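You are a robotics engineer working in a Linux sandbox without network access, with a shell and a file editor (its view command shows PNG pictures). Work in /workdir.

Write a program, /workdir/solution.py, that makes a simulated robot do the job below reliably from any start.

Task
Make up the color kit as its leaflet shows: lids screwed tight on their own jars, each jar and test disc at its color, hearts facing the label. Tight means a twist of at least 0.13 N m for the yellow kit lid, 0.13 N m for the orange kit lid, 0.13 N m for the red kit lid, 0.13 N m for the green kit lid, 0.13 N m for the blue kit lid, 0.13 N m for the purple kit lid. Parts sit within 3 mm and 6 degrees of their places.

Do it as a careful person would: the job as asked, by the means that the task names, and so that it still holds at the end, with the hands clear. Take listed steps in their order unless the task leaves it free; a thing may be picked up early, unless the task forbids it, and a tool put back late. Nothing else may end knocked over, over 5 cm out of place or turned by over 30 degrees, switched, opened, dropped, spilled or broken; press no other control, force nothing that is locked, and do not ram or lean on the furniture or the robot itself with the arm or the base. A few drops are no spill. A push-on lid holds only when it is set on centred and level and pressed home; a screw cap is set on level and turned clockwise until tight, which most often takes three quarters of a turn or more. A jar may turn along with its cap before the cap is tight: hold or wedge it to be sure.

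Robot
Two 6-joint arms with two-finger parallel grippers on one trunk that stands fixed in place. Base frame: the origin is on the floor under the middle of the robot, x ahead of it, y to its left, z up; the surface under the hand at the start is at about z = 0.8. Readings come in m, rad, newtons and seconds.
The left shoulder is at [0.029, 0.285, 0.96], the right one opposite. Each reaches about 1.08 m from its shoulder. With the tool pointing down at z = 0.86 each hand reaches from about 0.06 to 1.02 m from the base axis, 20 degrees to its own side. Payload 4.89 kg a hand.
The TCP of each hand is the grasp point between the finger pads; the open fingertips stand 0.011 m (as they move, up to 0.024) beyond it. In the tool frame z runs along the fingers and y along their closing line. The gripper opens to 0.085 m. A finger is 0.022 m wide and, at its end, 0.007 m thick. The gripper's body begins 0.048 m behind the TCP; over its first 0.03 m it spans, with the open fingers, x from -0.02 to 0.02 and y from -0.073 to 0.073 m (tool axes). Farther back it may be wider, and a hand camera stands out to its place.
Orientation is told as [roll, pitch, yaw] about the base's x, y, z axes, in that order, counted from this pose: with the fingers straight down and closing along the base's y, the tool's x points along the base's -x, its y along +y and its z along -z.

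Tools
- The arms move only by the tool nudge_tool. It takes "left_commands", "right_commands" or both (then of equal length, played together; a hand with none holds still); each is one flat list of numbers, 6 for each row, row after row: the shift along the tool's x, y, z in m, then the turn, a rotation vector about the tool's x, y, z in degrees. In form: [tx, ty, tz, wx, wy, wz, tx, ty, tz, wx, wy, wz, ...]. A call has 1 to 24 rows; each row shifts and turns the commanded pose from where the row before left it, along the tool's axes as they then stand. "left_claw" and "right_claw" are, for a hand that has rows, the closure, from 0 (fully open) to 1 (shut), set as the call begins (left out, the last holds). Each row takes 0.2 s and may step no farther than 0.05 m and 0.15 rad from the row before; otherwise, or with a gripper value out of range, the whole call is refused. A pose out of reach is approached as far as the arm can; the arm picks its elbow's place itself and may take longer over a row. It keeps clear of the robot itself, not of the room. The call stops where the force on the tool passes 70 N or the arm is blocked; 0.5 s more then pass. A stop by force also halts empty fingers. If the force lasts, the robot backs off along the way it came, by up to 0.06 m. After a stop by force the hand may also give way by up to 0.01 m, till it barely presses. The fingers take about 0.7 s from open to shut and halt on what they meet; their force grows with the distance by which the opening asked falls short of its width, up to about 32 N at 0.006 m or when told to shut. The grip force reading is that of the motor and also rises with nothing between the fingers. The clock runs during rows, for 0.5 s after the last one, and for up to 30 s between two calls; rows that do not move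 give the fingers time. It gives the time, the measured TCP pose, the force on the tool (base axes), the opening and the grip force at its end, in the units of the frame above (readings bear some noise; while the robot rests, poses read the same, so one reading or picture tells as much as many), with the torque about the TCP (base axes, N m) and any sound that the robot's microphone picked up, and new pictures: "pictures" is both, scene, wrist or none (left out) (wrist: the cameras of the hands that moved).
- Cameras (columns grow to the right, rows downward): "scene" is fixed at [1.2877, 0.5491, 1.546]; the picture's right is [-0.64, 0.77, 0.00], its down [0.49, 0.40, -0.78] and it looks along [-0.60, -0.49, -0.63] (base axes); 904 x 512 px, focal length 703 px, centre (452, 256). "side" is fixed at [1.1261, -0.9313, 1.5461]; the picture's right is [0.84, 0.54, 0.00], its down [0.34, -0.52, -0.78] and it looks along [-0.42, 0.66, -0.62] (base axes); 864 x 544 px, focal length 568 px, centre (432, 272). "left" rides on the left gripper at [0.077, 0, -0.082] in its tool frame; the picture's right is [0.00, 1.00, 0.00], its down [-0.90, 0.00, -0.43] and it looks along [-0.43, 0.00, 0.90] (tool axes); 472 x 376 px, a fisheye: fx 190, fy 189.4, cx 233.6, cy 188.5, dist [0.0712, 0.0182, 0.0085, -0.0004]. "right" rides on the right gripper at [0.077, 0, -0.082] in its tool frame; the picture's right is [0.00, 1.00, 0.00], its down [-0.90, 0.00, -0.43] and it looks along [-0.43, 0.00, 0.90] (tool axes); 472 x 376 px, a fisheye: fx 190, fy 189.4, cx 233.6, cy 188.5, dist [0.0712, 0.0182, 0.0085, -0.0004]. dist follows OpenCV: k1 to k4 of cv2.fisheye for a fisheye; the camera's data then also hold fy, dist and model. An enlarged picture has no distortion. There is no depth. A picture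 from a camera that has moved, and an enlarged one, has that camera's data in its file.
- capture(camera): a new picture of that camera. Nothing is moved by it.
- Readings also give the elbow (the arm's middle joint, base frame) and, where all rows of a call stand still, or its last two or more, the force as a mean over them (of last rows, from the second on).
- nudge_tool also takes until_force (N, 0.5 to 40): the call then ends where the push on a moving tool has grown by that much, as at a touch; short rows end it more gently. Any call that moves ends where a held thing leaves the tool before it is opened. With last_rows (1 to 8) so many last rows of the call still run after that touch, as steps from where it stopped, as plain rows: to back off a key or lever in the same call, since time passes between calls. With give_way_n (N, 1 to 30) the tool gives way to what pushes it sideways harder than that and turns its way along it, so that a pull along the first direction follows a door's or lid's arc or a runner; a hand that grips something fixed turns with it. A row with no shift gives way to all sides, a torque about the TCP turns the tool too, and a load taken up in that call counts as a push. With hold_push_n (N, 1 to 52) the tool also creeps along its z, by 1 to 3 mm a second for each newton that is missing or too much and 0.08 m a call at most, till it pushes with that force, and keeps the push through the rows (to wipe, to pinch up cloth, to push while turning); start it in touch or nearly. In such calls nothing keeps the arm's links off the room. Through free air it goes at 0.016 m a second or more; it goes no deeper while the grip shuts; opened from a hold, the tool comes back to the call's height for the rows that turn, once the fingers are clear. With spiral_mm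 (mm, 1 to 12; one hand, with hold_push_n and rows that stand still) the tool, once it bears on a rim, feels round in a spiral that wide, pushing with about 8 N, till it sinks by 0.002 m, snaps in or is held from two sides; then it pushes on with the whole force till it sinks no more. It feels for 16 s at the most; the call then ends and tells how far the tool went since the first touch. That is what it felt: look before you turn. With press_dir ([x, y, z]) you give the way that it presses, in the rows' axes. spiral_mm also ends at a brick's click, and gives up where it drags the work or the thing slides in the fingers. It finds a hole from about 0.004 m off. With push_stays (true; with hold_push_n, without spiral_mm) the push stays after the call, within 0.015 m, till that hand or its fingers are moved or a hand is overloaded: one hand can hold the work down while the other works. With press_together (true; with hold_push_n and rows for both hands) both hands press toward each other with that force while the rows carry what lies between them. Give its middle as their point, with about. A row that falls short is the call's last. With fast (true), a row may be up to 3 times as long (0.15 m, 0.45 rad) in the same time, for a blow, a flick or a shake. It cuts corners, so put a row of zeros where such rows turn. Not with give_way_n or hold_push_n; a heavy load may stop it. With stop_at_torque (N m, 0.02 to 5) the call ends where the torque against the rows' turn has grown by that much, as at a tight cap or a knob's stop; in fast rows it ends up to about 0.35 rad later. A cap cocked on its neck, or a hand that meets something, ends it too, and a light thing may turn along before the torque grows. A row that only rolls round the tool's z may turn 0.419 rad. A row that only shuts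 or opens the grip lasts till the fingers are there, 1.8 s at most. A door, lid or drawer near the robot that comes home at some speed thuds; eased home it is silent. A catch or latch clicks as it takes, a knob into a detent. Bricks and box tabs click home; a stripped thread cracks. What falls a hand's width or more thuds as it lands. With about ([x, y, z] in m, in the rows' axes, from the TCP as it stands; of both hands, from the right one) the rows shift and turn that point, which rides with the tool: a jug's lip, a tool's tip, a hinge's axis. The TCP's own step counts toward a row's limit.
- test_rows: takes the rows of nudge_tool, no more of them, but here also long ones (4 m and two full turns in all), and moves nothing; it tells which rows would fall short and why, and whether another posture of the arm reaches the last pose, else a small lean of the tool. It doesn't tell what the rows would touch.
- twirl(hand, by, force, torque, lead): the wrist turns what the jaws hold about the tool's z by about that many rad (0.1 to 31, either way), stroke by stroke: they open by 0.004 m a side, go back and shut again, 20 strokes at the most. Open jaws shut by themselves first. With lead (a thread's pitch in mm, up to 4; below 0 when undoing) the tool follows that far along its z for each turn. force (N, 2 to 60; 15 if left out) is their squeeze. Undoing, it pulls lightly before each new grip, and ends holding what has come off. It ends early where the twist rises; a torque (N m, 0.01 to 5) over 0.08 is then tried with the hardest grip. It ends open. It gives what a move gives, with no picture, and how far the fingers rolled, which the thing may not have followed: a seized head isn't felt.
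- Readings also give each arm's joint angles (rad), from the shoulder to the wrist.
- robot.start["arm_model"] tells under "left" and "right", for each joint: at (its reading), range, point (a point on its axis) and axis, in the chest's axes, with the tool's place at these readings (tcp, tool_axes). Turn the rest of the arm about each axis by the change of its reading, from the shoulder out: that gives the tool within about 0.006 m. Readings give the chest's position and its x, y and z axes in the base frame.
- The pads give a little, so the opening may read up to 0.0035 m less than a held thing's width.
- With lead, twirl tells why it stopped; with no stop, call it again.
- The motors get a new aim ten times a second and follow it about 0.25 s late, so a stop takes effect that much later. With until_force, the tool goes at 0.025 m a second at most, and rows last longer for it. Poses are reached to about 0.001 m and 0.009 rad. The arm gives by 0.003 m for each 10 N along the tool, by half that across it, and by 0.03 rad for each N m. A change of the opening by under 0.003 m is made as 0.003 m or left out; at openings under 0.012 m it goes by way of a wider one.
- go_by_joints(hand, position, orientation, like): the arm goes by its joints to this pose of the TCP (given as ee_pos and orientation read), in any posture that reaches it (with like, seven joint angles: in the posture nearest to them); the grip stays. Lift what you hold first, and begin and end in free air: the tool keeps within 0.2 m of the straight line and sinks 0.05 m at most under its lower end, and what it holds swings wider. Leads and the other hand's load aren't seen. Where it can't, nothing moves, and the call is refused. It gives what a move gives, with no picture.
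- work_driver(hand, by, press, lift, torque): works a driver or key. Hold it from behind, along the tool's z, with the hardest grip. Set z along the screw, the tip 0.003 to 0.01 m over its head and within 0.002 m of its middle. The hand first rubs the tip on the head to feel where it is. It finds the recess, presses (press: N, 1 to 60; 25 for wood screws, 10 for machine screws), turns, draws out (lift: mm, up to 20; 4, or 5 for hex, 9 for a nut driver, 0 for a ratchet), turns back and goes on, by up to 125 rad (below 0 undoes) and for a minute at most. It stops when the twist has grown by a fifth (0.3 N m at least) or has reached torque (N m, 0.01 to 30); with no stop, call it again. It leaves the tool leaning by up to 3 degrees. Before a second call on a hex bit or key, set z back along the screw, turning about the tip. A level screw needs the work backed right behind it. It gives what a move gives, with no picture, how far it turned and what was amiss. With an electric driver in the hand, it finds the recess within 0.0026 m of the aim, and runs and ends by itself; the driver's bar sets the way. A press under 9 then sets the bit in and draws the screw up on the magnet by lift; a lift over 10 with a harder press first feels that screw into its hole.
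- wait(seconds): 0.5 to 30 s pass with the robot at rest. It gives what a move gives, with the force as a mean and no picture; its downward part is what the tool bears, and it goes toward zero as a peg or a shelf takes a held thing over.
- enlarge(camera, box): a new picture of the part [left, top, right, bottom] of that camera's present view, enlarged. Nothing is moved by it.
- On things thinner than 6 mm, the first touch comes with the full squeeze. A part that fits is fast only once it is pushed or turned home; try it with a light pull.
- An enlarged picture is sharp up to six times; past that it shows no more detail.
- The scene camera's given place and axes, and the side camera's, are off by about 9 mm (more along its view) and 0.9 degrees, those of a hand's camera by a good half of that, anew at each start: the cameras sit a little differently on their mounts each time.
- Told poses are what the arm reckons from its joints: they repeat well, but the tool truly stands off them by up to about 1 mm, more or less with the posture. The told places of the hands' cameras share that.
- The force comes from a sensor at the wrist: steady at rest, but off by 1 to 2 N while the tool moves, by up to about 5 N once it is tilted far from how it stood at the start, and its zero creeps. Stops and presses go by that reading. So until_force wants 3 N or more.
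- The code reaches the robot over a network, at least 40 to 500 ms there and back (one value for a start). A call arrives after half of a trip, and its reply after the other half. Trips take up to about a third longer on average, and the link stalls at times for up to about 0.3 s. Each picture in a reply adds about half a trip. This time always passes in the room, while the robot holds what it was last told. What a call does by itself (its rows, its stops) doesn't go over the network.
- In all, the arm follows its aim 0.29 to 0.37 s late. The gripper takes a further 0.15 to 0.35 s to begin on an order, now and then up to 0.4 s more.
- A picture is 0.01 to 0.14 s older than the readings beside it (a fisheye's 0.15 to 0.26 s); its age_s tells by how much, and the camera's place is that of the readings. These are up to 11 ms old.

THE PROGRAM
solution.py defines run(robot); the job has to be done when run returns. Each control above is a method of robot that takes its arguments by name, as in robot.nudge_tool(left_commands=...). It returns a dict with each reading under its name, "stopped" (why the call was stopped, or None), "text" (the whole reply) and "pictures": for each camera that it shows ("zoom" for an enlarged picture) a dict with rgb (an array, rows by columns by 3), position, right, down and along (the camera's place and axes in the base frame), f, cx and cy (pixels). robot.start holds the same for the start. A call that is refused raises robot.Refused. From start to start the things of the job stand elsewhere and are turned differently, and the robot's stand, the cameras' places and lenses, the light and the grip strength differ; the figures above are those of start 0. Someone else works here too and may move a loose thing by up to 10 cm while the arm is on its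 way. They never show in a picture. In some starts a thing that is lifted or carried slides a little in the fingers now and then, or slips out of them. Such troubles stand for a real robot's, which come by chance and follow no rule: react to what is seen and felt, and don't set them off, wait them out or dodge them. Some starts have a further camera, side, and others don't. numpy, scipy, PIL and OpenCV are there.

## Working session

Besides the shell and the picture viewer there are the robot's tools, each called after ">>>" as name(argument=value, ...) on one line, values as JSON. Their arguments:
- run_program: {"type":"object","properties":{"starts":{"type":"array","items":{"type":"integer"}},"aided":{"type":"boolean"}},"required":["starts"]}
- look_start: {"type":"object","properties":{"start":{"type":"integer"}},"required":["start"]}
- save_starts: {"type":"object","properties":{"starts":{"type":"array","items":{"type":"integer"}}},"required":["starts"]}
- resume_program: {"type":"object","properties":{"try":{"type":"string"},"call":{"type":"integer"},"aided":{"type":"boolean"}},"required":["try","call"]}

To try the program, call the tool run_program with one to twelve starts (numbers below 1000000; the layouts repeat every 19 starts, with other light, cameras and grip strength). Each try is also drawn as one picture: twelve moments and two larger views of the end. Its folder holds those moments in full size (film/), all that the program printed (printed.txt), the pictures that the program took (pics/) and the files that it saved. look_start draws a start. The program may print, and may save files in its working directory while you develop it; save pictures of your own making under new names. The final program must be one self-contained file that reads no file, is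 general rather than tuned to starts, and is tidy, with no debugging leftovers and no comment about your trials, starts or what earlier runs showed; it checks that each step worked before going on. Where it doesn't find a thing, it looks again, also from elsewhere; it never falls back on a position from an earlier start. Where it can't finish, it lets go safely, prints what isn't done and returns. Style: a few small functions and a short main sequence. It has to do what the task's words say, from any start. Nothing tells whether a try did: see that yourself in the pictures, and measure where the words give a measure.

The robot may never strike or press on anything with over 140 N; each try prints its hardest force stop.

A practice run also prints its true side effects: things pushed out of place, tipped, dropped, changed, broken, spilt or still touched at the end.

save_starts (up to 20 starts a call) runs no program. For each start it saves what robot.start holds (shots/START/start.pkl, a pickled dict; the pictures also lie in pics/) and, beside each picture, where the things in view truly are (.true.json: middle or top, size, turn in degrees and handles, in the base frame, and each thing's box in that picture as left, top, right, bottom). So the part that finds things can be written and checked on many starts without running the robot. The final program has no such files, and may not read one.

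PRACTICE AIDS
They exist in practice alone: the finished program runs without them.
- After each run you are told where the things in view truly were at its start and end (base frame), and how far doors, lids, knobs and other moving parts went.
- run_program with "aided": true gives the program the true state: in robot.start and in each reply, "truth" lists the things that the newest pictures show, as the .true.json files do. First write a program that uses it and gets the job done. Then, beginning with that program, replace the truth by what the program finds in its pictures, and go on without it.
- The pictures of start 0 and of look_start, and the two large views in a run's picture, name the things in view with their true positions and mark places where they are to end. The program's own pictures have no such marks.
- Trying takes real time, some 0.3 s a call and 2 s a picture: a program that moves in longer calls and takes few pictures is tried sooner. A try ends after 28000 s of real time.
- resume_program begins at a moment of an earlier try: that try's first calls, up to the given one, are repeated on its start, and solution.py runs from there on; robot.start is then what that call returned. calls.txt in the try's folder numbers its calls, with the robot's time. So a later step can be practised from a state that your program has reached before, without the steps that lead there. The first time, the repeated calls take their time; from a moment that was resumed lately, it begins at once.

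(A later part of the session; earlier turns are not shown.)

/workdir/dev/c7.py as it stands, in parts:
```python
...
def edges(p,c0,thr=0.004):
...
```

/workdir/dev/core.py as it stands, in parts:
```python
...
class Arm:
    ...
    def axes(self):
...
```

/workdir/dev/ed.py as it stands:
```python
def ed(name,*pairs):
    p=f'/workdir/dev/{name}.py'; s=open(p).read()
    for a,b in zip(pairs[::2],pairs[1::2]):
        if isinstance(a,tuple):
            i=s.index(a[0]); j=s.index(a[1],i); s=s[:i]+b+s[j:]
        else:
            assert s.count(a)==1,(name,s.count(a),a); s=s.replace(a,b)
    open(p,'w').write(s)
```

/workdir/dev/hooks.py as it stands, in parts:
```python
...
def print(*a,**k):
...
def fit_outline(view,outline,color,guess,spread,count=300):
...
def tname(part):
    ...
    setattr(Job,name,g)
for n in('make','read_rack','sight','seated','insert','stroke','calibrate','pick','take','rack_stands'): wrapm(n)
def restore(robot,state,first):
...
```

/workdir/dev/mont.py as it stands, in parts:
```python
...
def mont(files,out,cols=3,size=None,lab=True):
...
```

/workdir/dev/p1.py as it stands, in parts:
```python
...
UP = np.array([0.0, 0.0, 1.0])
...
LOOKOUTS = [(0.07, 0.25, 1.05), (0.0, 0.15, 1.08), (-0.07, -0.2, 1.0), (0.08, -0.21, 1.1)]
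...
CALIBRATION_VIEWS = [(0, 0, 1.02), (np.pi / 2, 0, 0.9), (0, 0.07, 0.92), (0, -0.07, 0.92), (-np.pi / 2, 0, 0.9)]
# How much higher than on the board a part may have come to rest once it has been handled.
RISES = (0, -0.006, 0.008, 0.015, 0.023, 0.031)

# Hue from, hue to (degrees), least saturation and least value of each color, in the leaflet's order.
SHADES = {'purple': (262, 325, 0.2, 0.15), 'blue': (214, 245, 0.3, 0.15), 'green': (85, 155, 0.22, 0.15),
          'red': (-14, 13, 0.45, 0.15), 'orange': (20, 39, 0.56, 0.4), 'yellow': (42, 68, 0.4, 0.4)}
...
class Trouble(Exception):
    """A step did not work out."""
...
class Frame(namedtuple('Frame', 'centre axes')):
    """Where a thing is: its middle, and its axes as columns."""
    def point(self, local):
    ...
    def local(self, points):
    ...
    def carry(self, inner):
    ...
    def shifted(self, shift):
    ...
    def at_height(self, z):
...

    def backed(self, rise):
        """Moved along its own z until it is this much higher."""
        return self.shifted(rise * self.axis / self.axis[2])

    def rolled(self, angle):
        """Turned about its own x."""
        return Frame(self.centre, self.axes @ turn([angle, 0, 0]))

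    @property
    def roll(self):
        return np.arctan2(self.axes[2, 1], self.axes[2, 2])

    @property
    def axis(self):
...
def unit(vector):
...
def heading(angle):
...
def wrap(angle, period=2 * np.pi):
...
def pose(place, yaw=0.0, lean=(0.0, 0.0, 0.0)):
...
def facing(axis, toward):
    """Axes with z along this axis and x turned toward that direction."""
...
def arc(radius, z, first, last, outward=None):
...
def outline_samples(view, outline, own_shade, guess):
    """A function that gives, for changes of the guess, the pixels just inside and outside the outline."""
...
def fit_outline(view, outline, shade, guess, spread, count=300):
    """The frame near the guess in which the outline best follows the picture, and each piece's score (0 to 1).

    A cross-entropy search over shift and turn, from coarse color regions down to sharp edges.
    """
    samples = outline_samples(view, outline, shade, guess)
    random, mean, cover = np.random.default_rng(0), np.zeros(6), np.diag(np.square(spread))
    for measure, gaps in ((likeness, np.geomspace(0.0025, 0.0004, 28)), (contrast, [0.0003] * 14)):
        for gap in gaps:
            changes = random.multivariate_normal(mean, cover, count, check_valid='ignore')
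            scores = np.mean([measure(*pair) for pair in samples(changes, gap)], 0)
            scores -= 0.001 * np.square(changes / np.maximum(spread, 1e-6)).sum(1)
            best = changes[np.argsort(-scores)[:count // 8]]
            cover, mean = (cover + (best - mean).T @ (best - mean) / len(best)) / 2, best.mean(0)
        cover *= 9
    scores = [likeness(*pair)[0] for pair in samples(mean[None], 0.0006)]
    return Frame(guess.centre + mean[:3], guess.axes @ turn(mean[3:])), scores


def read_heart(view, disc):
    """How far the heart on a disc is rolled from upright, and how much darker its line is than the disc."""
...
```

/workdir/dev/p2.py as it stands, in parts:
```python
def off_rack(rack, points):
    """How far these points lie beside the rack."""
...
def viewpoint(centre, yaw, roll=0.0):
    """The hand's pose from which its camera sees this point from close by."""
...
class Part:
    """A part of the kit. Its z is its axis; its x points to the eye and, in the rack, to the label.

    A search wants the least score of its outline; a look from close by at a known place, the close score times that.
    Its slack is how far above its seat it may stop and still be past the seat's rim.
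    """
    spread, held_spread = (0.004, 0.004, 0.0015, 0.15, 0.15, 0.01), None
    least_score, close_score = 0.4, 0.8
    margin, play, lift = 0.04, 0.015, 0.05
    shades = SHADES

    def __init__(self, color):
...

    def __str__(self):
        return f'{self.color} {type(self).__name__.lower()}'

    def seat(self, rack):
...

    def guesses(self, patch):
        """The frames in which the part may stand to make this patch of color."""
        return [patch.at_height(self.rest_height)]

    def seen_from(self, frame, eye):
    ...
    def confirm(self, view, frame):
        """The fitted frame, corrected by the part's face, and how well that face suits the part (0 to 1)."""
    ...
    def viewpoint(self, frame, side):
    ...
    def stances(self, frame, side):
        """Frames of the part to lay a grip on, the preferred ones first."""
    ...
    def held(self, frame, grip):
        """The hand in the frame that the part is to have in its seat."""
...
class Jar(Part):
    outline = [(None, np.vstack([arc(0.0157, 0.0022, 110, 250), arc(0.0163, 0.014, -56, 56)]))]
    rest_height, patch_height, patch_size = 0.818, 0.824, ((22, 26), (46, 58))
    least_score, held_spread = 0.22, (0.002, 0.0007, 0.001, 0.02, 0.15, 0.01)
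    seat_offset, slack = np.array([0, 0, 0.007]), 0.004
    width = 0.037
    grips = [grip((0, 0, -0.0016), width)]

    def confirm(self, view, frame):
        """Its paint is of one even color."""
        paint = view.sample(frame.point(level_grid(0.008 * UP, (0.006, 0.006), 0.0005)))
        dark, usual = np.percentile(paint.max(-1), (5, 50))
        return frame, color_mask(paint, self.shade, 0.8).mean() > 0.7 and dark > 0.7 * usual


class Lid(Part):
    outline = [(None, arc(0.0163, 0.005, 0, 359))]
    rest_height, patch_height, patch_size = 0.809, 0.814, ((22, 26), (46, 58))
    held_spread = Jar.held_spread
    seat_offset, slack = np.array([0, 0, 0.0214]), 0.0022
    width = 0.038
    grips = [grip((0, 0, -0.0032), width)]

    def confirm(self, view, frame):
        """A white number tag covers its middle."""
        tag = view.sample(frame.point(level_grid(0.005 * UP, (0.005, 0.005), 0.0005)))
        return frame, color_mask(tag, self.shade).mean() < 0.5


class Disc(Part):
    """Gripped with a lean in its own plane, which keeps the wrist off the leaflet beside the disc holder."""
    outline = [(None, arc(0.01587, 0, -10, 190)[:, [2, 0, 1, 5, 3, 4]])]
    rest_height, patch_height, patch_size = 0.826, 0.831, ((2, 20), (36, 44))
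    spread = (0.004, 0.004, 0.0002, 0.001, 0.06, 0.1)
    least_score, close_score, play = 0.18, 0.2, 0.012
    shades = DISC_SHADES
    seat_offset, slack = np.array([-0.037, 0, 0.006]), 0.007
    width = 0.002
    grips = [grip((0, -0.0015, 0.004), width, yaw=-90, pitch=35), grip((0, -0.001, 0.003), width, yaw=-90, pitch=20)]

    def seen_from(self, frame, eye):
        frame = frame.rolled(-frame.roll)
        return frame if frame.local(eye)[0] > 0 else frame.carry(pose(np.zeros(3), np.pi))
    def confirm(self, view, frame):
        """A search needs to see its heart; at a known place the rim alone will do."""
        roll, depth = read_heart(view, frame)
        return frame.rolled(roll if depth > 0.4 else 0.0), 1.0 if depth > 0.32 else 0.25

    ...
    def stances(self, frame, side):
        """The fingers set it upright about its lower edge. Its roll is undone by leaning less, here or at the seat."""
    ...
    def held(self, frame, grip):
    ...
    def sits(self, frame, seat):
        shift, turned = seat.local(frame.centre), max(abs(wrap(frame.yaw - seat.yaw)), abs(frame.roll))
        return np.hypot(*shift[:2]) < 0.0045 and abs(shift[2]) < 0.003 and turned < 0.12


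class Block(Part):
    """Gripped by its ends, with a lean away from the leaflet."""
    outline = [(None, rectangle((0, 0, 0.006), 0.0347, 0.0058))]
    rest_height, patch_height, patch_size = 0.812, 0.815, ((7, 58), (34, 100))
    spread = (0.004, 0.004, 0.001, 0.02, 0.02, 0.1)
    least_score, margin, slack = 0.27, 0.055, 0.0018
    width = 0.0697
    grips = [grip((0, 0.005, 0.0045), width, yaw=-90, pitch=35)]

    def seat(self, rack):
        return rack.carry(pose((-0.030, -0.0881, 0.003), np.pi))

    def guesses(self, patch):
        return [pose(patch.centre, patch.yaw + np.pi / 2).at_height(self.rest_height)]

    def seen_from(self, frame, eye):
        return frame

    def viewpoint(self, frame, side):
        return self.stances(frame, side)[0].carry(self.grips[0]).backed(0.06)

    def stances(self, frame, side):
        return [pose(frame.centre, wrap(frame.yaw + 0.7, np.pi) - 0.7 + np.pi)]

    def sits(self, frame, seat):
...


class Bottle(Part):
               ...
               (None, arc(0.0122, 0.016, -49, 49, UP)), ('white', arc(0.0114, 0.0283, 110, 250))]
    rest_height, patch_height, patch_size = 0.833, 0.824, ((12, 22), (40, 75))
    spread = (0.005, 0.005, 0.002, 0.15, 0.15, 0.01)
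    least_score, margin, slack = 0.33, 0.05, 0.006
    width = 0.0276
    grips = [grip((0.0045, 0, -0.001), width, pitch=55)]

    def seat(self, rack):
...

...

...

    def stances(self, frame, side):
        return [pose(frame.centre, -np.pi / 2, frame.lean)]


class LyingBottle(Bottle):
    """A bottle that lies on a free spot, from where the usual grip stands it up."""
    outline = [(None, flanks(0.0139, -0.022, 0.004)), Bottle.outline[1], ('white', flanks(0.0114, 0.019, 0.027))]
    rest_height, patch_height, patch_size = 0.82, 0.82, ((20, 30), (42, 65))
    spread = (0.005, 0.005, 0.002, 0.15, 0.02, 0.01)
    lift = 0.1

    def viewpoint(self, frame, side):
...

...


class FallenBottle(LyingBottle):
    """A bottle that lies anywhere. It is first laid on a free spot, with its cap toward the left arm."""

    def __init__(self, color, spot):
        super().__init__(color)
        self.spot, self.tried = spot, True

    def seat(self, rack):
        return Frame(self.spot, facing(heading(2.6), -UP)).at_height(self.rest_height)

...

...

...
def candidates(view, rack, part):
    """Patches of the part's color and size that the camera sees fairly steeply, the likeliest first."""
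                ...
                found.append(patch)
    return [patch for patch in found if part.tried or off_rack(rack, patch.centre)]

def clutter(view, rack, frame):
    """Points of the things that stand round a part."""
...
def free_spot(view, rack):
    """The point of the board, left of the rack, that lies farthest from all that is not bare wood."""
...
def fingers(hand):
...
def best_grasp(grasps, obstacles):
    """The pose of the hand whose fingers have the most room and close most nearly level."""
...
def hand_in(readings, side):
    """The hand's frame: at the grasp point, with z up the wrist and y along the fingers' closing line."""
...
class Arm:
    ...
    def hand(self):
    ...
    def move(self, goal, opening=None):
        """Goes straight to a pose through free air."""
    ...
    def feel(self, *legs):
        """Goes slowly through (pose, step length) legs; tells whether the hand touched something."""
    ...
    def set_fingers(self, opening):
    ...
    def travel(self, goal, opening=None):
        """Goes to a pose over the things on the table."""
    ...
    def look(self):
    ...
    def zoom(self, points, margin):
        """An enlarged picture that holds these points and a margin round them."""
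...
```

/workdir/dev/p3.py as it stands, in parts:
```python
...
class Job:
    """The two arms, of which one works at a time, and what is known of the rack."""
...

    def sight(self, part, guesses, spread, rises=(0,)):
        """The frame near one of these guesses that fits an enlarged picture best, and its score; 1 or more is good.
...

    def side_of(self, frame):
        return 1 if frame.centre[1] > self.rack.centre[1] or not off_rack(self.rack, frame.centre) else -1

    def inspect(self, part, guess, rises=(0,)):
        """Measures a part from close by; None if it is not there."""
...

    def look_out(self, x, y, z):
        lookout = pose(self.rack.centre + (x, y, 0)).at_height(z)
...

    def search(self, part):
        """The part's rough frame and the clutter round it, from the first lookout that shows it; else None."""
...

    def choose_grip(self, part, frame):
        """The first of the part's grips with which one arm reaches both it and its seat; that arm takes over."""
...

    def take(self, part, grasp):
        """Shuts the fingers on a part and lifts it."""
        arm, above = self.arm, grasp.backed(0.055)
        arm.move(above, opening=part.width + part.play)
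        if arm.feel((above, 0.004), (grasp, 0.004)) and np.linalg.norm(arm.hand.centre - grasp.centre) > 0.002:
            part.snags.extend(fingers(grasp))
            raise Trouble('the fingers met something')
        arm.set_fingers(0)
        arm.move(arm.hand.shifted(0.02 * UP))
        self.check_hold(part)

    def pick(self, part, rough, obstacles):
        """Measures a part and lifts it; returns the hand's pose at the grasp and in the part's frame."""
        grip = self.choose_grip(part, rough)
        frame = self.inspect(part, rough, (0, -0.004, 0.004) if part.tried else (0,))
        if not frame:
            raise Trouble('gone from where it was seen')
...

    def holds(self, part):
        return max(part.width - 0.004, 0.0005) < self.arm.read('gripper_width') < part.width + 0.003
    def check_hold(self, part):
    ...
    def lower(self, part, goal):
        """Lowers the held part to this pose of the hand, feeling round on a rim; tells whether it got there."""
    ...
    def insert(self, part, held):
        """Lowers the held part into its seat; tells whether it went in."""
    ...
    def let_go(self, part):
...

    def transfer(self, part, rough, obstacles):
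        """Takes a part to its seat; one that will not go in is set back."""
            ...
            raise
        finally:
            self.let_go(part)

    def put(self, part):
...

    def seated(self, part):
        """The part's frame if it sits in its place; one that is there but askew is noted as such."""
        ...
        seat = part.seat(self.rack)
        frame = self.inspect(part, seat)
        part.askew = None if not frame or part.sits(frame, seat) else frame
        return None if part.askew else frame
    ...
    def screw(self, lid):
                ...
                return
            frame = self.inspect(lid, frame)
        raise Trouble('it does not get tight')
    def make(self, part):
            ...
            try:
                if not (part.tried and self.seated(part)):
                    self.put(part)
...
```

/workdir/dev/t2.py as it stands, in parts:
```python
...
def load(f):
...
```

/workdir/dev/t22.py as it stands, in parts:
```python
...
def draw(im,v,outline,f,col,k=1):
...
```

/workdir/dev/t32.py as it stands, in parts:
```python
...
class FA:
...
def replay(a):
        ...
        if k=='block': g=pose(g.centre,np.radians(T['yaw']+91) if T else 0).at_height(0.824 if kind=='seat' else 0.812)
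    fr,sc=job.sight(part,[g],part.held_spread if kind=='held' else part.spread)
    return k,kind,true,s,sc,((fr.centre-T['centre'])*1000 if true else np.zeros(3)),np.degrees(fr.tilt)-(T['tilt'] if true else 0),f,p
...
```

```bash
cd /workdir/dev; for n in p1 p2 p3; do cp $n.py ${n}_020.py; done; cat > e21.py <<'E'
from ed import ed
ed('p1',
'''# How much higher than on the board a part may have come to rest once it has been handled.
RISES = (0, -0.006, 0.008, 0.015, 0.023, 0.031)
''','',
'''    def backed(self, rise):
        """Moved along its own z until it is this much higher."""
        return self.shifted(rise * self.axis / self.axis[2])
''','''    def backed(self, rise):
        """Moved along its own z until it is this much higher."""
        return self.shifted(rise * self.axis / self.axis[2])

    def slid(self, eye, z):
        """Moved along the line of sight to this height."""
        ray = eye - self.centre
        return self.shifted((z - self.centre[2]) * ray / ray[2])

    def settled(self):
        """Set upright or laid level, whichever is nearer."""
        return Frame(self.centre, facing(UP if self.axis[2] > 0.7 else unit(self.axis * (1, 1, 0)), self.axes[:, 0]))
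''',
'''    A cross-entropy search over shift and turn, from coarse color regions down to sharp edges.
    """
    samples = outline_samples(view, outline, shade, guess)
''','''    A cross-entropy search over shift and turn, from coarse color regions down to sharp edges.
    Height and lean, of which one picture tells little, are kept close to the guess.
    """
    samples, limits = outline_samples(view, outline, shade, guess), np.multiply(spread, (9, 9, 2.5, 2.5, 2.5, 9))
''',
'''random.multivariate_normal(mean, cover, count, check_valid='ignore')''','''random.multivariate_normal(mean, cover, count, check_valid='ignore').clip(-limits, limits)''')
ed('p2',
('''    A search wants the least score''','''    def __str__'''),
'''    Its heights are where its middle may rest: on the board and, once it was handled, in or on the rack.
    Its outline's score counts in units of its good score; a faint one is still worth a closer look.
    Its slack is how far above its seat it may stop and still be past the seat's rim.
    Its floor, if it has one, is how far below the grasp the open fingers touch what it lies on.
    """
    spread, held_spread = (0.004, 0.004, 0.0015, 0.15, 0.15, 0.01), None
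    good_score, faint = 0.4, 0.6
    margin, play, lift, floor = 0.04, 0.015, 0.05, 0.0
    shades = SHADES

    def __init__(self, color):
        self.color, self.shade = color, self.shades.get(color, color)
        self.handled, self.done = False, False
        self.askew, self.snags = None, []

''',
'''    def guesses(self, patch):
        """The frames in which the part may stand to make this patch of color."""
        return [patch.at_height(self.rest_height)]
''','''    def likely_heights(self):
        return self.heights if self.handled else self.heights[:1]

    def guesses(self, patch):
        """The frames in which the part may stand to make this patch of color."""
        return [patch.at_height(self.heights[0])]
''',
'''    rest_height, patch_height, patch_size = 0.818, 0.824, ((22, 26), (46, 58))
    least_score, held_spread''','''    heights, patch_height, patch_size = (0.818, 0.828, 0.835), 0.824, ((22, 26), (46, 58))
    good_score, held_spread''',
'''    rest_height, patch_height, patch_size = 0.809, 0.814, ((22, 26), (46, 58))
    held_spread = Jar.held_spread
''','''    heights, patch_height, patch_size = (0.809, 0.826, 0.842), 0.814, ((22, 26), (46, 58))
    spread, held_spread = (0.004, 0.004, 0.0013, 0.12, 0.12, 0.01), Jar.held_spread
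    floor = 0.0045
''',
'''    outline = [(None, arc(0.01587, 0, -10, 190)[:, [2, 0, 1, 5, 3, 4]])]
    rest_height, patch_height, patch_size = 0.826, 0.831, ((2, 20), (36, 44))''','''    outline = [(None, arc(0.01587, 0, -10, 190)[:, [2, 0, 1, 5, 3, 4]])]
    heights, patch_height, patch_size = (0.826,), 0.831, ((2, 20), (36, 44))''',
'''    least_score, close_score, play = 0.18, 0.2, 0.012''','''    good_score, faint, play = 0.18, 0.13, 0.012''',
'''        """A search needs to see its heart; at a known place the rim alone will do."""''','''        """Its rim alone, without the heart, makes only a faint sight."""''',
'''1.0 if depth > 0.32 else 0.25''','''1.0 if depth > 0.32 else 0.15''',
'''        shift, turned = seat.local(frame.centre), max(abs(wrap(frame.yaw - seat.yaw)), abs(frame.roll))
        return np.hypot(*shift[:2]) < 0.0045 and abs(shift[2]) < 0.003 and turned < 0.12
''','''        """It stands in its slot, along which it is free to roll a little."""
        shift, turned = seat.local(frame.centre), wrap(frame.yaw - seat.yaw)
        return np.all(np.abs(shift[:2]) < (0.006, 0.0045)) and abs(turned) < 0.12 and abs(frame.roll) < 0.35
''',
'''    rest_height, patch_height, patch_size = 0.812, 0.815, ((7, 58), (34, 100))
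    spread = (0.004, 0.004, 0.001, 0.02, 0.02, 0.1)
    least_score, margin, slack = 0.27, 0.055, 0.0018
''','''    heights, patch_height, patch_size = (0.811, 0.825), 0.815, ((7, 58), (34, 100))
    spread = (0.004, 0.004, 0.0015, 0.02, 0.02, 0.1)
    good_score, faint = 0.27, 0.85
    margin, lift, slack = 0.055, 0.07, 0.0018
''',
'''patch.yaw + np.pi / 2).at_height(self.rest_height)]''','''patch.yaw + np.pi / 2).at_height(self.heights[0])]''',
'''    rest_height, patch_height, patch_size = 0.833, 0.824, ((12, 22), (40, 75))
    spread = (0.005, 0.005, 0.002, 0.15, 0.15, 0.01)
    least_score, margin, slack = 0.33, 0.05, 0.006
    width = 0.0276
    grips = [grip((0.0045, 0, -0.001), width, pitch=55)]''','''    heights, patch_height, patch_size = (0.833, 0.84, 0.849), 0.824, ((12, 22), (40, 75))
    spread = (0.005, 0.005, 0.002, 0.15, 0.15, 0.01)
    good_score, margin, slack = 0.33, 0.05, 0.006
    width = 0.0276
    grips = [grip((0.0045, 0, -0.001), width, pitch=52)]''',
'''        return [pose(frame.centre, -np.pi / 2, frame.lean)]''','''        return [pose(frame.centre, -np.pi / 2, frame.lean * (frame.tilt > 0.14))]''',
'''    rest_height, patch_height, patch_size = 0.82, 0.82, ((20, 30), (42, 65))
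    spread = (0.005, 0.005, 0.002, 0.15, 0.02, 0.01)
    lift = 0.1
''','''    heights, patch_height, patch_size = (0.82,), 0.82, ((20, 30), (42, 65))
    spread = (0.005, 0.005, 0.0002, 0.15, 0.02, 0.01)
    lift = 0.1
''',
'''    """A bottle that lies anywhere. It is first laid on a free spot, with its cap toward the left arm."""

    def __init__(self, color, spot):
        super().__init__(color)
        self.spot, self.tried = spot, True
''','''    """A bottle that lies anywhere. It is first laid on a free spot, with its cap toward the left arm."""
    heights = (0.82, 0.814, 0.835)
    spread = (0.005, 0.005, 0.001, 0.15, 0.02, 0.01)

    def __init__(self, color, spot):
        super().__init__(color)
        self.spot, self.handled = spot, True
''',
'''facing(heading(2.6), -UP)).at_height(self.rest_height)''','''facing(heading(2.6), -UP)).at_height(self.heights[0])''',
'''if part.tried or off_rack''','''if part.handled or off_rack''',
)
ed('p3',
('''    def sight(self''','''    def side_of'''),
'''    def sight(self, part, guesses, spread, heights=None):
        """The frame near one of these guesses that fits an enlarged picture best, and its score; 1 or more is good.

        Each guess is tried at each of these heights. A fit that keeps the guess's lean is favoured.
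        """
        view, fits = self.arm.zoom(guesses[0].centre, part.margin), []
        heights, eye = heights or [guesses[0].centre[2]], view.eye.centre
        for guess, z, (freedom, favour) in itertools.product(guesses, heights, ((1.0, 1.0), (0.1, 1.15))):
            frame, scores = fit_outline(view, part.outline, part.shade, part.seen_from(guess.slid(eye, z), eye),
                                        np.multiply(spread, (1, 1, 1, freedom, freedom, 1)))
            frame, suits = part.confirm(view, frame)
            score = suits * np.mean(scores) / part.good_score
            fits.append((score * favour, frame, score))
        return max(fits, key=lambda fit: fit[0])[1:]

''',
('''    def inspect(self''','''    def look_out'''),
'''    def inspect(self, part, guess, least, heights=None):
        """Measures a part from close by; None if it does not show there with this score."""
        self.arm.travel(part.viewpoint(guess, self.side_of(guess)), opening=0.07)
        frame, score = self.sight(part, [guess.settled()], part.spread, heights)
        return frame if score > least else None

''',
('''    def search(self''','''    def choose_grip'''),
'''    def leads(self, part):
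        """Rough frames of what may be the part, each with the clutter round it: good ones at once, faint ones last."""
        if part.askew:
            yield part.askew, list(part.seat(self.rack).point([(-0.04, 0, 0), (0.04, 0, 0)]))
        faint = []
        for lookout in list(self.lookouts):
            view = self.look_out(*lookout)
            fits = [self.sight(part, part.guesses(patch), part.spread, part.likely_heights())
                    for patch in candidates(view, self.rack, part)[:6]]
            for frame, score in sorted(fits, key=lambda fit: -fit[1]):
                if score > 1:
                    self.lookouts.sort(key=lambda other: abs(other[1] - lookout[1]))
                    yield frame, clutter(view, self.rack, frame)
                elif score > part.faint:
                    faint.append((score, frame, clutter(view, self.rack, frame)))
        for _, frame, obstacles in sorted(faint, key=lambda lead: -lead[0])[:4]:
            yield frame, obstacles

''',
('''    def take(self''','''    def holds'''),
'''    def take(self, part, grasp):
        """Shuts the fingers on a part and lifts it."""
        arm, above = self.arm, grasp.backed(0.055)
        arm.move(above, opening=part.width + (0.009 if part.askew else part.play))
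        part.handled = True
        touched = arm.feel((above, 0.004), (grasp, 0.004), (grasp.backed(-2.5 * part.floor), 0.002))
        if touched and arm.hand.centre[2] > grasp.centre[2] + 0.002:
            part.snags.extend(fingers(grasp))
            raise Trouble('the fingers met something')
        if part.floor:
            arm.move(arm.hand.backed(part.floor) if touched else grasp)
        arm.set_fingers(0)
        arm.move(arm.hand.shifted(0.02 * UP))
        self.check_hold(part)

''',
('''    def transfer(self''','''    def seated'''),
'''    def transfer(self, part, grasp, held):
        """Takes a part to its seat; one that will not go in is set back."""
        self.take(part, grasp)
        try:
            if not any(self.insert(part, held) for _ in range(3)):
                raise Trouble('it does not go into its place')
        except Trouble:
            if self.holds(part):
                self.arm.travel(grasp.shifted(0.02 * UP).backed(0.06))
                self.arm.move(grasp.shifted(0.03 * UP))
                self.lower(part, grasp)
            raise
        finally:
            self.let_go(part)

    def fetch(self, part, leads):
        """Takes a part to its seat from the first of these leads that a close look confirms; tells if one did."""
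        for rough, obstacles in leads:
            grip = self.choose_grip(part, rough)
            frame = self.inspect(part, rough, 0.8, part.likely_heights())
            if frame:
                grasps = [stance.carry(grip) for stance in part.stances(frame, self.side_of(frame))]
                self.transfer(part, best_grasp(grasps, obstacles + part.snags), part.held(frame, grip))
                return True
        return False

    def stand_up(self, bottle):
        """Takes a bottle that lies to its seat, by way of a free spot; tells whether it was found."""
        bottle.handled = True
        fallen = FallenBottle(bottle.color, free_spot(self.look_out(*LOOKOUTS[0]), self.rack))
        if not self.fetch(fallen, self.leads(fallen)):
            return False
        return self.fetch(LyingBottle(bottle.color), [(fallen.seat(self.rack), [])])

    def put(self, part):
        """Finds a part and takes it to its seat."""
        if not (self.fetch(part, self.leads(part)) or isinstance(part, Bottle) and self.stand_up(part)):
            raise Trouble('not found')

''',
'''        frame = self.inspect(part, seat)
''','''        frame = self.inspect(part, seat, part.faint)
''',
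'''            frame = self.inspect(lid, frame)''','''            frame = self.inspect(lid, frame, lid.faint)''',
'''if not (part.tried and self.seated(part)):''','''if not (part.handled and self.seated(part)):''',
'''            finally:
                part.tried = True
''','',
)
E
python3 e21.py; sed -i "s/'calibrate','pick','take'/'calibrate','take'/" hooks.py; grep -n "tried\|rest_height\|least_score\|close_score\|RISES" p1.py p2.py p3.py; awk 'length>120' p1.py p2.py p3.py
```

```text
p3.py:80:        Each guess is tried at each of these heights. A fit that keeps the guess's lean is favoured.
```

```bash
cd /workdir/dev; cat > t37.py <<'E'
from t32 import *
base=Disc.outline[0][1].copy()
def one(a):
    kind,f,p,s,c,t=a; v=load(f); part=mk(p); T=tr(v,tname(p)); job=Job.__new__(Job); job.arm=FA(v)
    if T is None or np.linalg.norm(c-T['centre'])>0.014: return None
    t0=pose(T['centre'],np.radians(T['yaw']+270)); out=[]
    for dz in 0,0.0007,0.0014:
        Disc.outline=[(None,base+[0,0,dz,0,0,0])]
        g=pose(t0.centre+(0.002,-0.0015,0),t0.yaw+0.02).at_height(0.827 if kind=='seat' else 0.826)
        fr,sc=job.sight(part,[g],part.spread)
        d=(fr.centre-t0.centre)*1000; out.append(np.r_[d@t0.axes,np.degrees(wrap(fr.yaw-t0.yaw)),np.degrees(np.arcsin(fr.axes[2,0])),sc])
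    return kind,v.d['side'],np.array(out),t0.local(v.eye.centre)
if __name__=='__main__':
    sel=[a for a in A if 'disc' in a[2] and a[0]=='near'][::2]+[a for a in A if 'disc' in a[2] and a[0]=='seat'][::5]
    print(len(sel))
    with Pool(2) as P: O=[o for o in P.map(one,sel) if o]
    for k in sorted({o[:2] for o in O}):
        E=np.array([o[2] for o in O if o[:2]==k]); print(k,len(E),np.mean([o[3] for o in O if o[:2]==k],0).round(3))
        for i in range(3): print('   ',E[:,i].mean(0).round(2),E[:,i].std(0).round(2),np.abs(E[:,i]).max(0).round(1))
E
time OMP_NUM_THREADS=1 python3 t37.py
```

```text
78
('near', 'left') 35 [ 0.121 -0.096  0.139]
    [-0.51  0.87 -0.04 -1.28  3.39  3.17] [1.04 0.73 0.1  0.67 3.43 0.31] [2.7 2.8 0.3 3.  7.5 3.7]
    [ 0.21  0.33 -0.08 -0.97  3.51  3.16] [1.08 0.74 0.11 0.66 3.55 0.31] [2.1 2.2 0.3 2.6 7.7 3.6]
    [ 0.98 -0.24 -0.1  -0.66  3.65  3.15] [1.13 0.73 0.11 0.65 3.6  0.3 ] [2.8 1.6 0.3 2.2 7.7 3.6]
('near', 'right') 3 [ 0.117 -0.093  0.141]
    [-0.81  0.41 -0.15 -2.21  0.74  3.06] [0.25 0.33 0.07 0.53 0.09 0.23] [1.  0.8 0.2 2.7 0.8 3.3]
    [-0.43  0.11 -0.17 -1.9   0.77  2.7 ] [0.19 0.49 0.06 0.55 0.09 0.48] [0.7 0.6 0.2 2.5 0.8 3.3]
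    [ 0.16 -0.37 -0.24 -1.66  0.77  2.62] [0.2  0.5  0.04 0.58 0.09 0.47] [0.3 1.1 0.3 2.3 0.8 3.2]
('seat', 'left') 38 [ 0.123 -0.001  0.168]
    [-0.39  0.15 -0.02 -0.49 -2.21  2.2 ] [0.83 0.71 0.11 0.94 3.03 0.67] [1.9 2.2 0.2 2.7 8.4 3.5]
    [ 0.12  0.11 -0.09 -0.36 -2.14  2.15] [0.83 0.7  0.1  0.89 3.12 0.73] [1.8 2.2 0.3 2.5 8.6 3.4]
    [ 0.6   0.09 -0.16 -0.33 -2.18  2.08] [1.01 0.7  0.1  0.73 3.09 0.8 ] [3.8 2.2 0.4 1.9 7.7 3.4]
('seat', 'right') 1 [0.117 0.005 0.164]
    [-0.3   0.24  0.08 -1.03 -0.12  2.15] [0. 0. 0. 0. 0. 0.] [0.3 0.2 0.1 1.  0.1 2.2]
    [ 0.34  0.18  0.04 -0.54  0.24  2.18] [0. 0. 0. 0. 0. 0.] [0.3 0.2 0.  0.5 0.2 2.2]
    [ 0.77  0.21 -0.13 -0.58  0.25  2.19] [0. 0. 0. 0. 0. 0.] [0.8 0.2 0.1 0.6 0.2 2.2]
real	0m59.250s
user	1m53.746s
sys	0m2.147s
```

```bash
cd /workdir/dev; python3 - <<'E'
from ed import ed
ed('p2','(0.826,), 0.831','(0.8267,), 0.831','np.array([-0.037, 0, 0.006]), 0.007','np.array([-0.037, 0, 0.0067]), 0.007',
'''    grips = [grip((0, -0.0015, 0.004), width, yaw=-90, pitch=35), grip((0, -0.001, 0.003), width, yaw=-90, pitch=20)]''',
'''    grips = [grip((0, -0.0015, 0.0033), width, yaw=-90, pitch=35), grip((0, -0.001, 0.0023), width, yaw=-90, pitch=20)]''')
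E
sed -i "s/fr,sc=job.sight(part,\[g\],part.held_spread if kind=='held' else part.spread)/fr,sc=job.sight(part,[g],part.held_spread if kind=='held' else part.spread,part.heights[:1] if kind in('far','near') and (k!='lid' or c[2]<0.83) else None)/; s/0.827 if kind=='seat' else 0.826/0.8277 if kind=='seat' else 0.8267/" t32.py; time OMP_NUM_THREADS=1 python3 t32.py jar lid disc block bottle
```

```text
860
146.91897583007812
('block', 'far', np.False_) 7 [0.08 0.18 0.26 0.29 0.3  0.55 0.66]
('block', 'far', np.True_) 34 [1.51 1.51 1.53 1.54 1.56 1.58 1.6 ] mean [ 0.7  0.9 -1.9  0. ] sd [1.4 1.6 3.7 0. ]
('block', 'near', np.True_) 32 [1.06 1.07 1.07 1.08 1.11 1.11 1.11] mean [-0.1 -0.9 -1.6  0. ] sd [0.9 1.1 4.6 0. ]
('block', 'seat', np.True_) 24 [1.34 1.35 1.36 1.37 1.38 1.42 1.59] mean [-0.  -1.  -0.4  0. ] sd [0.7 0.4 0.8 0. ]
('bottle', 'far', np.False_) 9 [0.73 0.73 0.74 0.76 0.77 0.77 0.79]
('bottle', 'far', np.True_) 17 [0.   0.   0.37 0.47 0.49 1.55 1.56] mean [-0.1  0.3  1.   1. ] sd [1.1 0.8 2.  0.5]
('bottle', 'near', np.True_) 12 [1.36 1.51 1.52 1.56 1.62 1.62 1.65] mean [ 0.  -0.5  1.3  0.4] sd [0.7 0.6 0.7 0.5]
('bottle', 'seat', np.True_) 30 [1.71 1.72 1.73 1.73 1.73 1.73 1.74] mean [ 0.2 -0.2  1.7  0.7] sd [0.7 0.8 0.5 0.6]
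('disc', 'far', np.False_) 20 [0.29 0.29 0.3  0.33 0.34 0.36 0.36]
('disc', 'far', np.True_) 38 [0.13 1.73 2.03 2.1  2.33 2.47 2.48] mean [ 0.  -0.   0.7 -1.3] sd [1.  0.6 0.1 2.8]
('disc', 'near', np.True_) 76 [0.54 1.68 2.14 2.28 2.29 2.33 2.48] mean [-0.2 -0.3  0.6 -1. ] sd [1.  0.8 0.1 2.3]
('disc', 'seat', np.False_) 1 [0.01]
('disc', 'seat', np.True_) 49 [0.24 0.26 0.27 0.29 0.29 1.07 1.27] mean [-0.1 -0.2  0.6 -1.7] sd [0.7 0.6 0.1 6.5]
('jar', 'far', np.False_) 23 [0. 0. 0. 0. 0. 0. 0.]
('jar', 'far', np.True_) 38 [2.1  2.16 2.25 2.27 2.28 2.3  2.36] mean [ 0.6  0.3 -0.7  0.4] sd [0.9 0.6 1.2 0.6]
('jar', 'held', np.True_) 75 [0.89 0.93 1.01 1.09 1.11 1.13 1.15] mean [ 0.1 -0.1  0.8 -0.2] sd [0.8 0.6 0.6 0.9]
('jar', 'near', np.False_) 3 [0. 0. 0.]
('jar', 'near', np.True_) 75 [1.54 1.73 1.74 1.86 1.88 1.92 1.92] mean [0.5 0.1 0.3 0.6] sd [1.6 0.5 1.7 0.7]
('jar', 'seat', np.False_) 5 [0. 0. 0. 0. 0.]
('jar', 'seat', np.True_) 74 [1.98 2.09 2.12 2.12 2.16 2.17 2.2 ] mean [-0.3  0.   1.3  0.5] sd [0.8 0.5 0.7 0.2]
('lid', 'far', False) 53 [1.96 1.96 1.97 1.97 1.98 2.02 2.03]
('lid', 'far', np.True_) 5 [1.91 1.94 1.94 2.01 2.02] mean [-0.4  1.2  1.2  0.6] sd [0.8 1.  0.  0.3]
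('lid', 'held', False) 60 [1.66 1.68 1.71 1.71 1.75 1.77 1.79]
('lid', 'held', np.True_) 12 [0.71 1.06 1.12 1.15 1.15 1.17 1.18] mean [-0.5  0.2  0.5  0.2] sd [0.7 0.6 0.4 0.3]
('lid', 'near', False) 38 [1.94 1.94 1.95 1.96 1.97 1.97 2.  ]
('lid', 'near', np.True_) 7 [1.84 1.93 1.97 1.97 1.99 2.   2.02] mean [-1.4  0.   1.2  0.2] sd [0.4 0.4 0.3 0.1]
('lid', 'seat', False) 37 [1.91 1.92 1.92 1.94 1.96 1.98 2.02]
('lid', 'seat', np.True_) 6 [1.97 1.97 2.   2.01 2.02 2.03] mean [-1.4 -0.4  1.6  0.1] sd [0.8 0.6 0.3 0.1]
real	2m27.497s
user	4m36.561s
sys	0m9.681s
```

```bash
cd /workdir/dev; cat > t38.py <<'E'
from t26 import *
O=pickle.load(open('/workdir/v/o32_jar.pkl','rb'))
for o in O:
    k,kind,true,s,sc,e,t,f,p=o
    if true and (np.abs(e).max()>3.3 or sc<1.0 and kind!='held' and not(k=='disc' and kind=='seat')): print(k,kind,p,f[-22:],s,round(sc,2),e.round(1),round(t,1))
E
python3 t38.py
```

```text
jar far yellow jar /019_start24/p0188.pkl 2.7 2.7 [ 0.3  0.4 -4.3] 0.6
jar far yellow jar /019_start28/p0162.pkl 3.1 3.12 [-0.   0.  -4.8] 0.4
jar far yellow jar /019_start27/p0167.pkl 3.3 3.31 [ 2.1 -0.2 -3.6] 0.4
jar near blue jar /019_start35/p0099.pkl 2.7 2.04 [ 12.1   0.3 -13.3] 4.7
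disc far yellow disc /019_start27/p0719.pkl 1.4 0.13 [-2.1  0.1  0.7] -6.1
disc near purple disc /019_start27/p0568.pkl 1.7 0.54 [ 0.2 -1.5  0.7] 1.0
bottle far green bottle /019_start27/p0747.pkl 0.2 0.0 [-0.8  0.7  0.8] 1.2
bottle far green bottle /019_start28/p0646.pkl 0.2 0.0 [-0.2 -0.5 -0.8] 1.7
bottle far green bottle /019_start26/p0675.pkl 0.3 0.37 [-1.6  0.9  2.2] 1.2
bottle far green bottle /019_start34/p0736.pkl 0.3 0.47 [ 3.7 -1.7 -5.9] 0.8
bottle far green bottle /019_start22/p0681.pkl 0.4 0.49 [ 0.3 -0.  -0.3] 0.8
bottle far green bottle /019_start22/p0687.pkl 1.4 1.72 [0.5 1.1 3.3] 1.6
block far graphite block /019_start35/p0742.pkl 1.1 1.51 [  4.3   5.7 -13. ] 0.0
block far graphite block /019_start35/p0756.pkl 1.1 1.51 [  3.8   4.4 -10.8] 0.1
block far graphite block /019_start35/p0829.pkl 1.1 1.53 [ 3.4  4.1 -9.8] 0.0
block far graphite block /019_start35/p0843.pkl 1.1 1.56 [ 3.2  4.  -9.5] 0.0
block far graphite block /019_start35/p0857.pkl 1.1 1.54 [ 3.4  3.9 -9.4] 0.0
block near graphite block /019_start35/p0745.pkl 0.9 1.11 [ -1.8  -3.3 -13.1] 0.0
block near graphite block /019_start35/p0759.pkl 0.9 1.07 [ -1.8  -3.  -12.1] 0.0
block near graphite block /019_start35/p0832.pkl 0.9 1.06 [ -1.8  -2.6 -11.1] 0.0
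block near graphite block /019_start35/p0846.pkl 0.9 1.08 [ -1.8  -2.8 -11.6] 0.0
block near graphite block /019_start35/p0860.pkl 0.9 1.11 [ -1.8  -2.9 -12.4] 0.0
```

```bash
cd /workdir/dev; cat > t39.py <<'E'
from t32 import *
B=pickle.load(open('/workdir/v/steps20.pkl','rb'))
def one(a):
    kind,f,p,s,c,t=a; v=load(f); part=mk(p); job=Job.__new__(Job); job.arm=FA(v)
    h=hand_in(v.d['readings'],v.d['side']); 
    g=pose(c,h.yaw+np.pi).at_height(0.8267)
    fr,sc=job.sight(part,[g],part.spread); fr=fr.rolled(-fr.roll); r,d=read_heart(v,fr)
    rack=Frame(*v.d['rack'])
    return d,sc,p,f,float(off_rack(rack,c)),c[2],tuple(fr)
if __name__=='__main__':
    sel=[a for a in A+B if 'disc' in a[2] and a[0]=='near']
    with Pool(2) as P: O=P.map(one,sel)
    O.sort(key=lambda o:o[0]); pickle.dump(O,open('/workdir/v/o39.pkl','wb'))
    for o in O[:30]: print(round(o[0],2),round(o[1],2),o[2],o[3][-22:],round(o[4],3),o[5])
E
time OMP_NUM_THREADS=1 python3 t39.py
```

```text
-0.01 0.15 red disc /020_start37/p1083.pkl 0.0 0.8525
-0.01 0.16 red disc /020_start37/p1101.pkl 0.0 0.8525
-0.01 0.17 red disc /020_start37/p0688.pkl 0.0 0.8491000000000001
-0.01 0.15 red disc /020_start37/p1123.pkl 0.0 0.849
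-0.0 0.09 orange disc /020_start33/p0939.pkl 0.0 0.8523999999999999
-0.0 0.07 orange disc /020_start33/p0677.pkl 0.0 0.8525
-0.0 0.18 red disc /020_start37/p0718.pkl 0.0 0.8526
0.0 0.07 orange disc /020_start33/p0978.pkl 0.0 0.8525
0.0 0.08 orange disc /020_start33/p0696.pkl 0.0 0.8523999999999999
0.08 0.49 orange disc /020_start37/p0777.pkl 0.0 0.8525
0.17 0.52 orange disc /020_start33/p0958.pkl 0.0 0.8523999999999999
0.27 0.31 red disc /020_start20/p0638.pkl 0.0 0.8307
0.31 0.54 purple disc /019_start27/p0568.pkl 0.111 0.8224
0.33 1.1 green disc /020_start29/p0964.pkl 0.0 0.8307
0.33 2.88 red disc /020_start41/p0613.pkl 0.056 0.8222
0.33 1.15 purple disc /020_start29/p0880.pkl 0.0 0.8228
0.33 3.26 green disc /019_start27/p0630.pkl 0.107 0.8232999999999999
0.34 1.55 orange disc /020_start45/p1019.pkl 0.0 0.8266
0.34 3.57 purple disc /020_start53/p0528.pkl 0.107 0.826
0.35 3.05 green disc /020_start37/p0635.pkl 0.125 0.826
0.36 3.66 purple disc /020_start37/p0523.pkl 0.127 0.826
0.36 3.24 green disc /020_start53/p0639.pkl 0.106 0.826
0.37 2.88 green disc /019_start35/p0587.pkl 0.108 0.8239
0.37 3.39 purple disc /020_start32/p0562.pkl 0.094 0.8261000000000001
0.37 3.59 purple disc /019_start36/p0504.pkl 0.11 0.8225
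0.38 3.52 green disc /020_start50/p0604.pkl 0.106 0.8261000000000001
0.38 3.27 green disc /020_start19/p0556.pkl 0.104 0.8261000000000001
0.38 3.49 green disc /020_start32/p0690.pkl 0.11 0.8298
0.38 2.73 blue disc /020_start33/p0548.pkl 0.0 0.827
0.38 3.29 green disc /019_start26/p0582.pkl 0.112 0.8241
real	1m18.640s
user	2m32.414s
sys	0m2.470s
```

```bash
cd /workdir/dev; python3 - <<'E'
from ed import ed
ed('p2','1.0 if depth > 0.32 else 0.15','np.interp(depth, (0.2, 0.3), (0.15, 1.0))')
E
cat > t40.py <<'E'
from t32 import *
B=pickle.load(open('/workdir/v/steps20.pkl','rb'))
ims=[]
for key in '45/p0086','45/p0089','50/p0092','50/p0212','32/p0218','48/p07':
  for a in [a for a in B if key in a[1]][:(1 if key!='48/p07' else 0)]:
    kind,f,p,s,c,t=a; v=load(f); part=mk(p); job=Job.__new__(Job); job.arm=FA(v)
    fr,sc=job.sight(part,[pose(c)],part.spread,part.heights[:1]); print(key,kind,p,s,c,t,'->',round(sc,2),fr.centre.round(4),np.degrees(fr.tilt).round(1),fr.axis.round(2))
    im=np.ascontiguousarray((v.rgb[:,:,::-1]*255).astype(np.uint8)); draw(im,v,part.outline,fr,(0,255,255)); ims.append(im)
mont(ims,'/workdir/v/m.png',3,420)
E
python3 t40.py
```

```text
45/p0086 far green jar 1.4 [0.7402 0.2707 0.8195] 58.7 -> 2.4 [0.7399 0.2704 0.8183] 17.5 [ 0.3  -0.01  0.95]
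45/p0089 near green jar 0.8 [0.7361 0.269  0.8134] 61.1 -> 1.01 [0.7309 0.2719 0.8217] 22.1 [-0.37 -0.09  0.93]
50/p0092 near green jar 2.1 [0.7822 0.4253 0.8274] 1.0 -> 1.89 [0.7863 0.4249 0.8217] 1.1 [-0.01  0.02  1.  ]
50/p0212 near purple lid 1.6 [ 0.5621 -0.1385  0.8132] 10.1 -> 1.65 [ 0.5639 -0.1385  0.8111] 13.9 [-0.24 -0.    0.97]
32/p0218 near purple lid 1.6 [ 0.4745 -0.2826  0.8144] 13.7 -> 1.61 [ 0.4764 -0.2825  0.8122] 17.2 [-0.3  -0.01  0.96]
```

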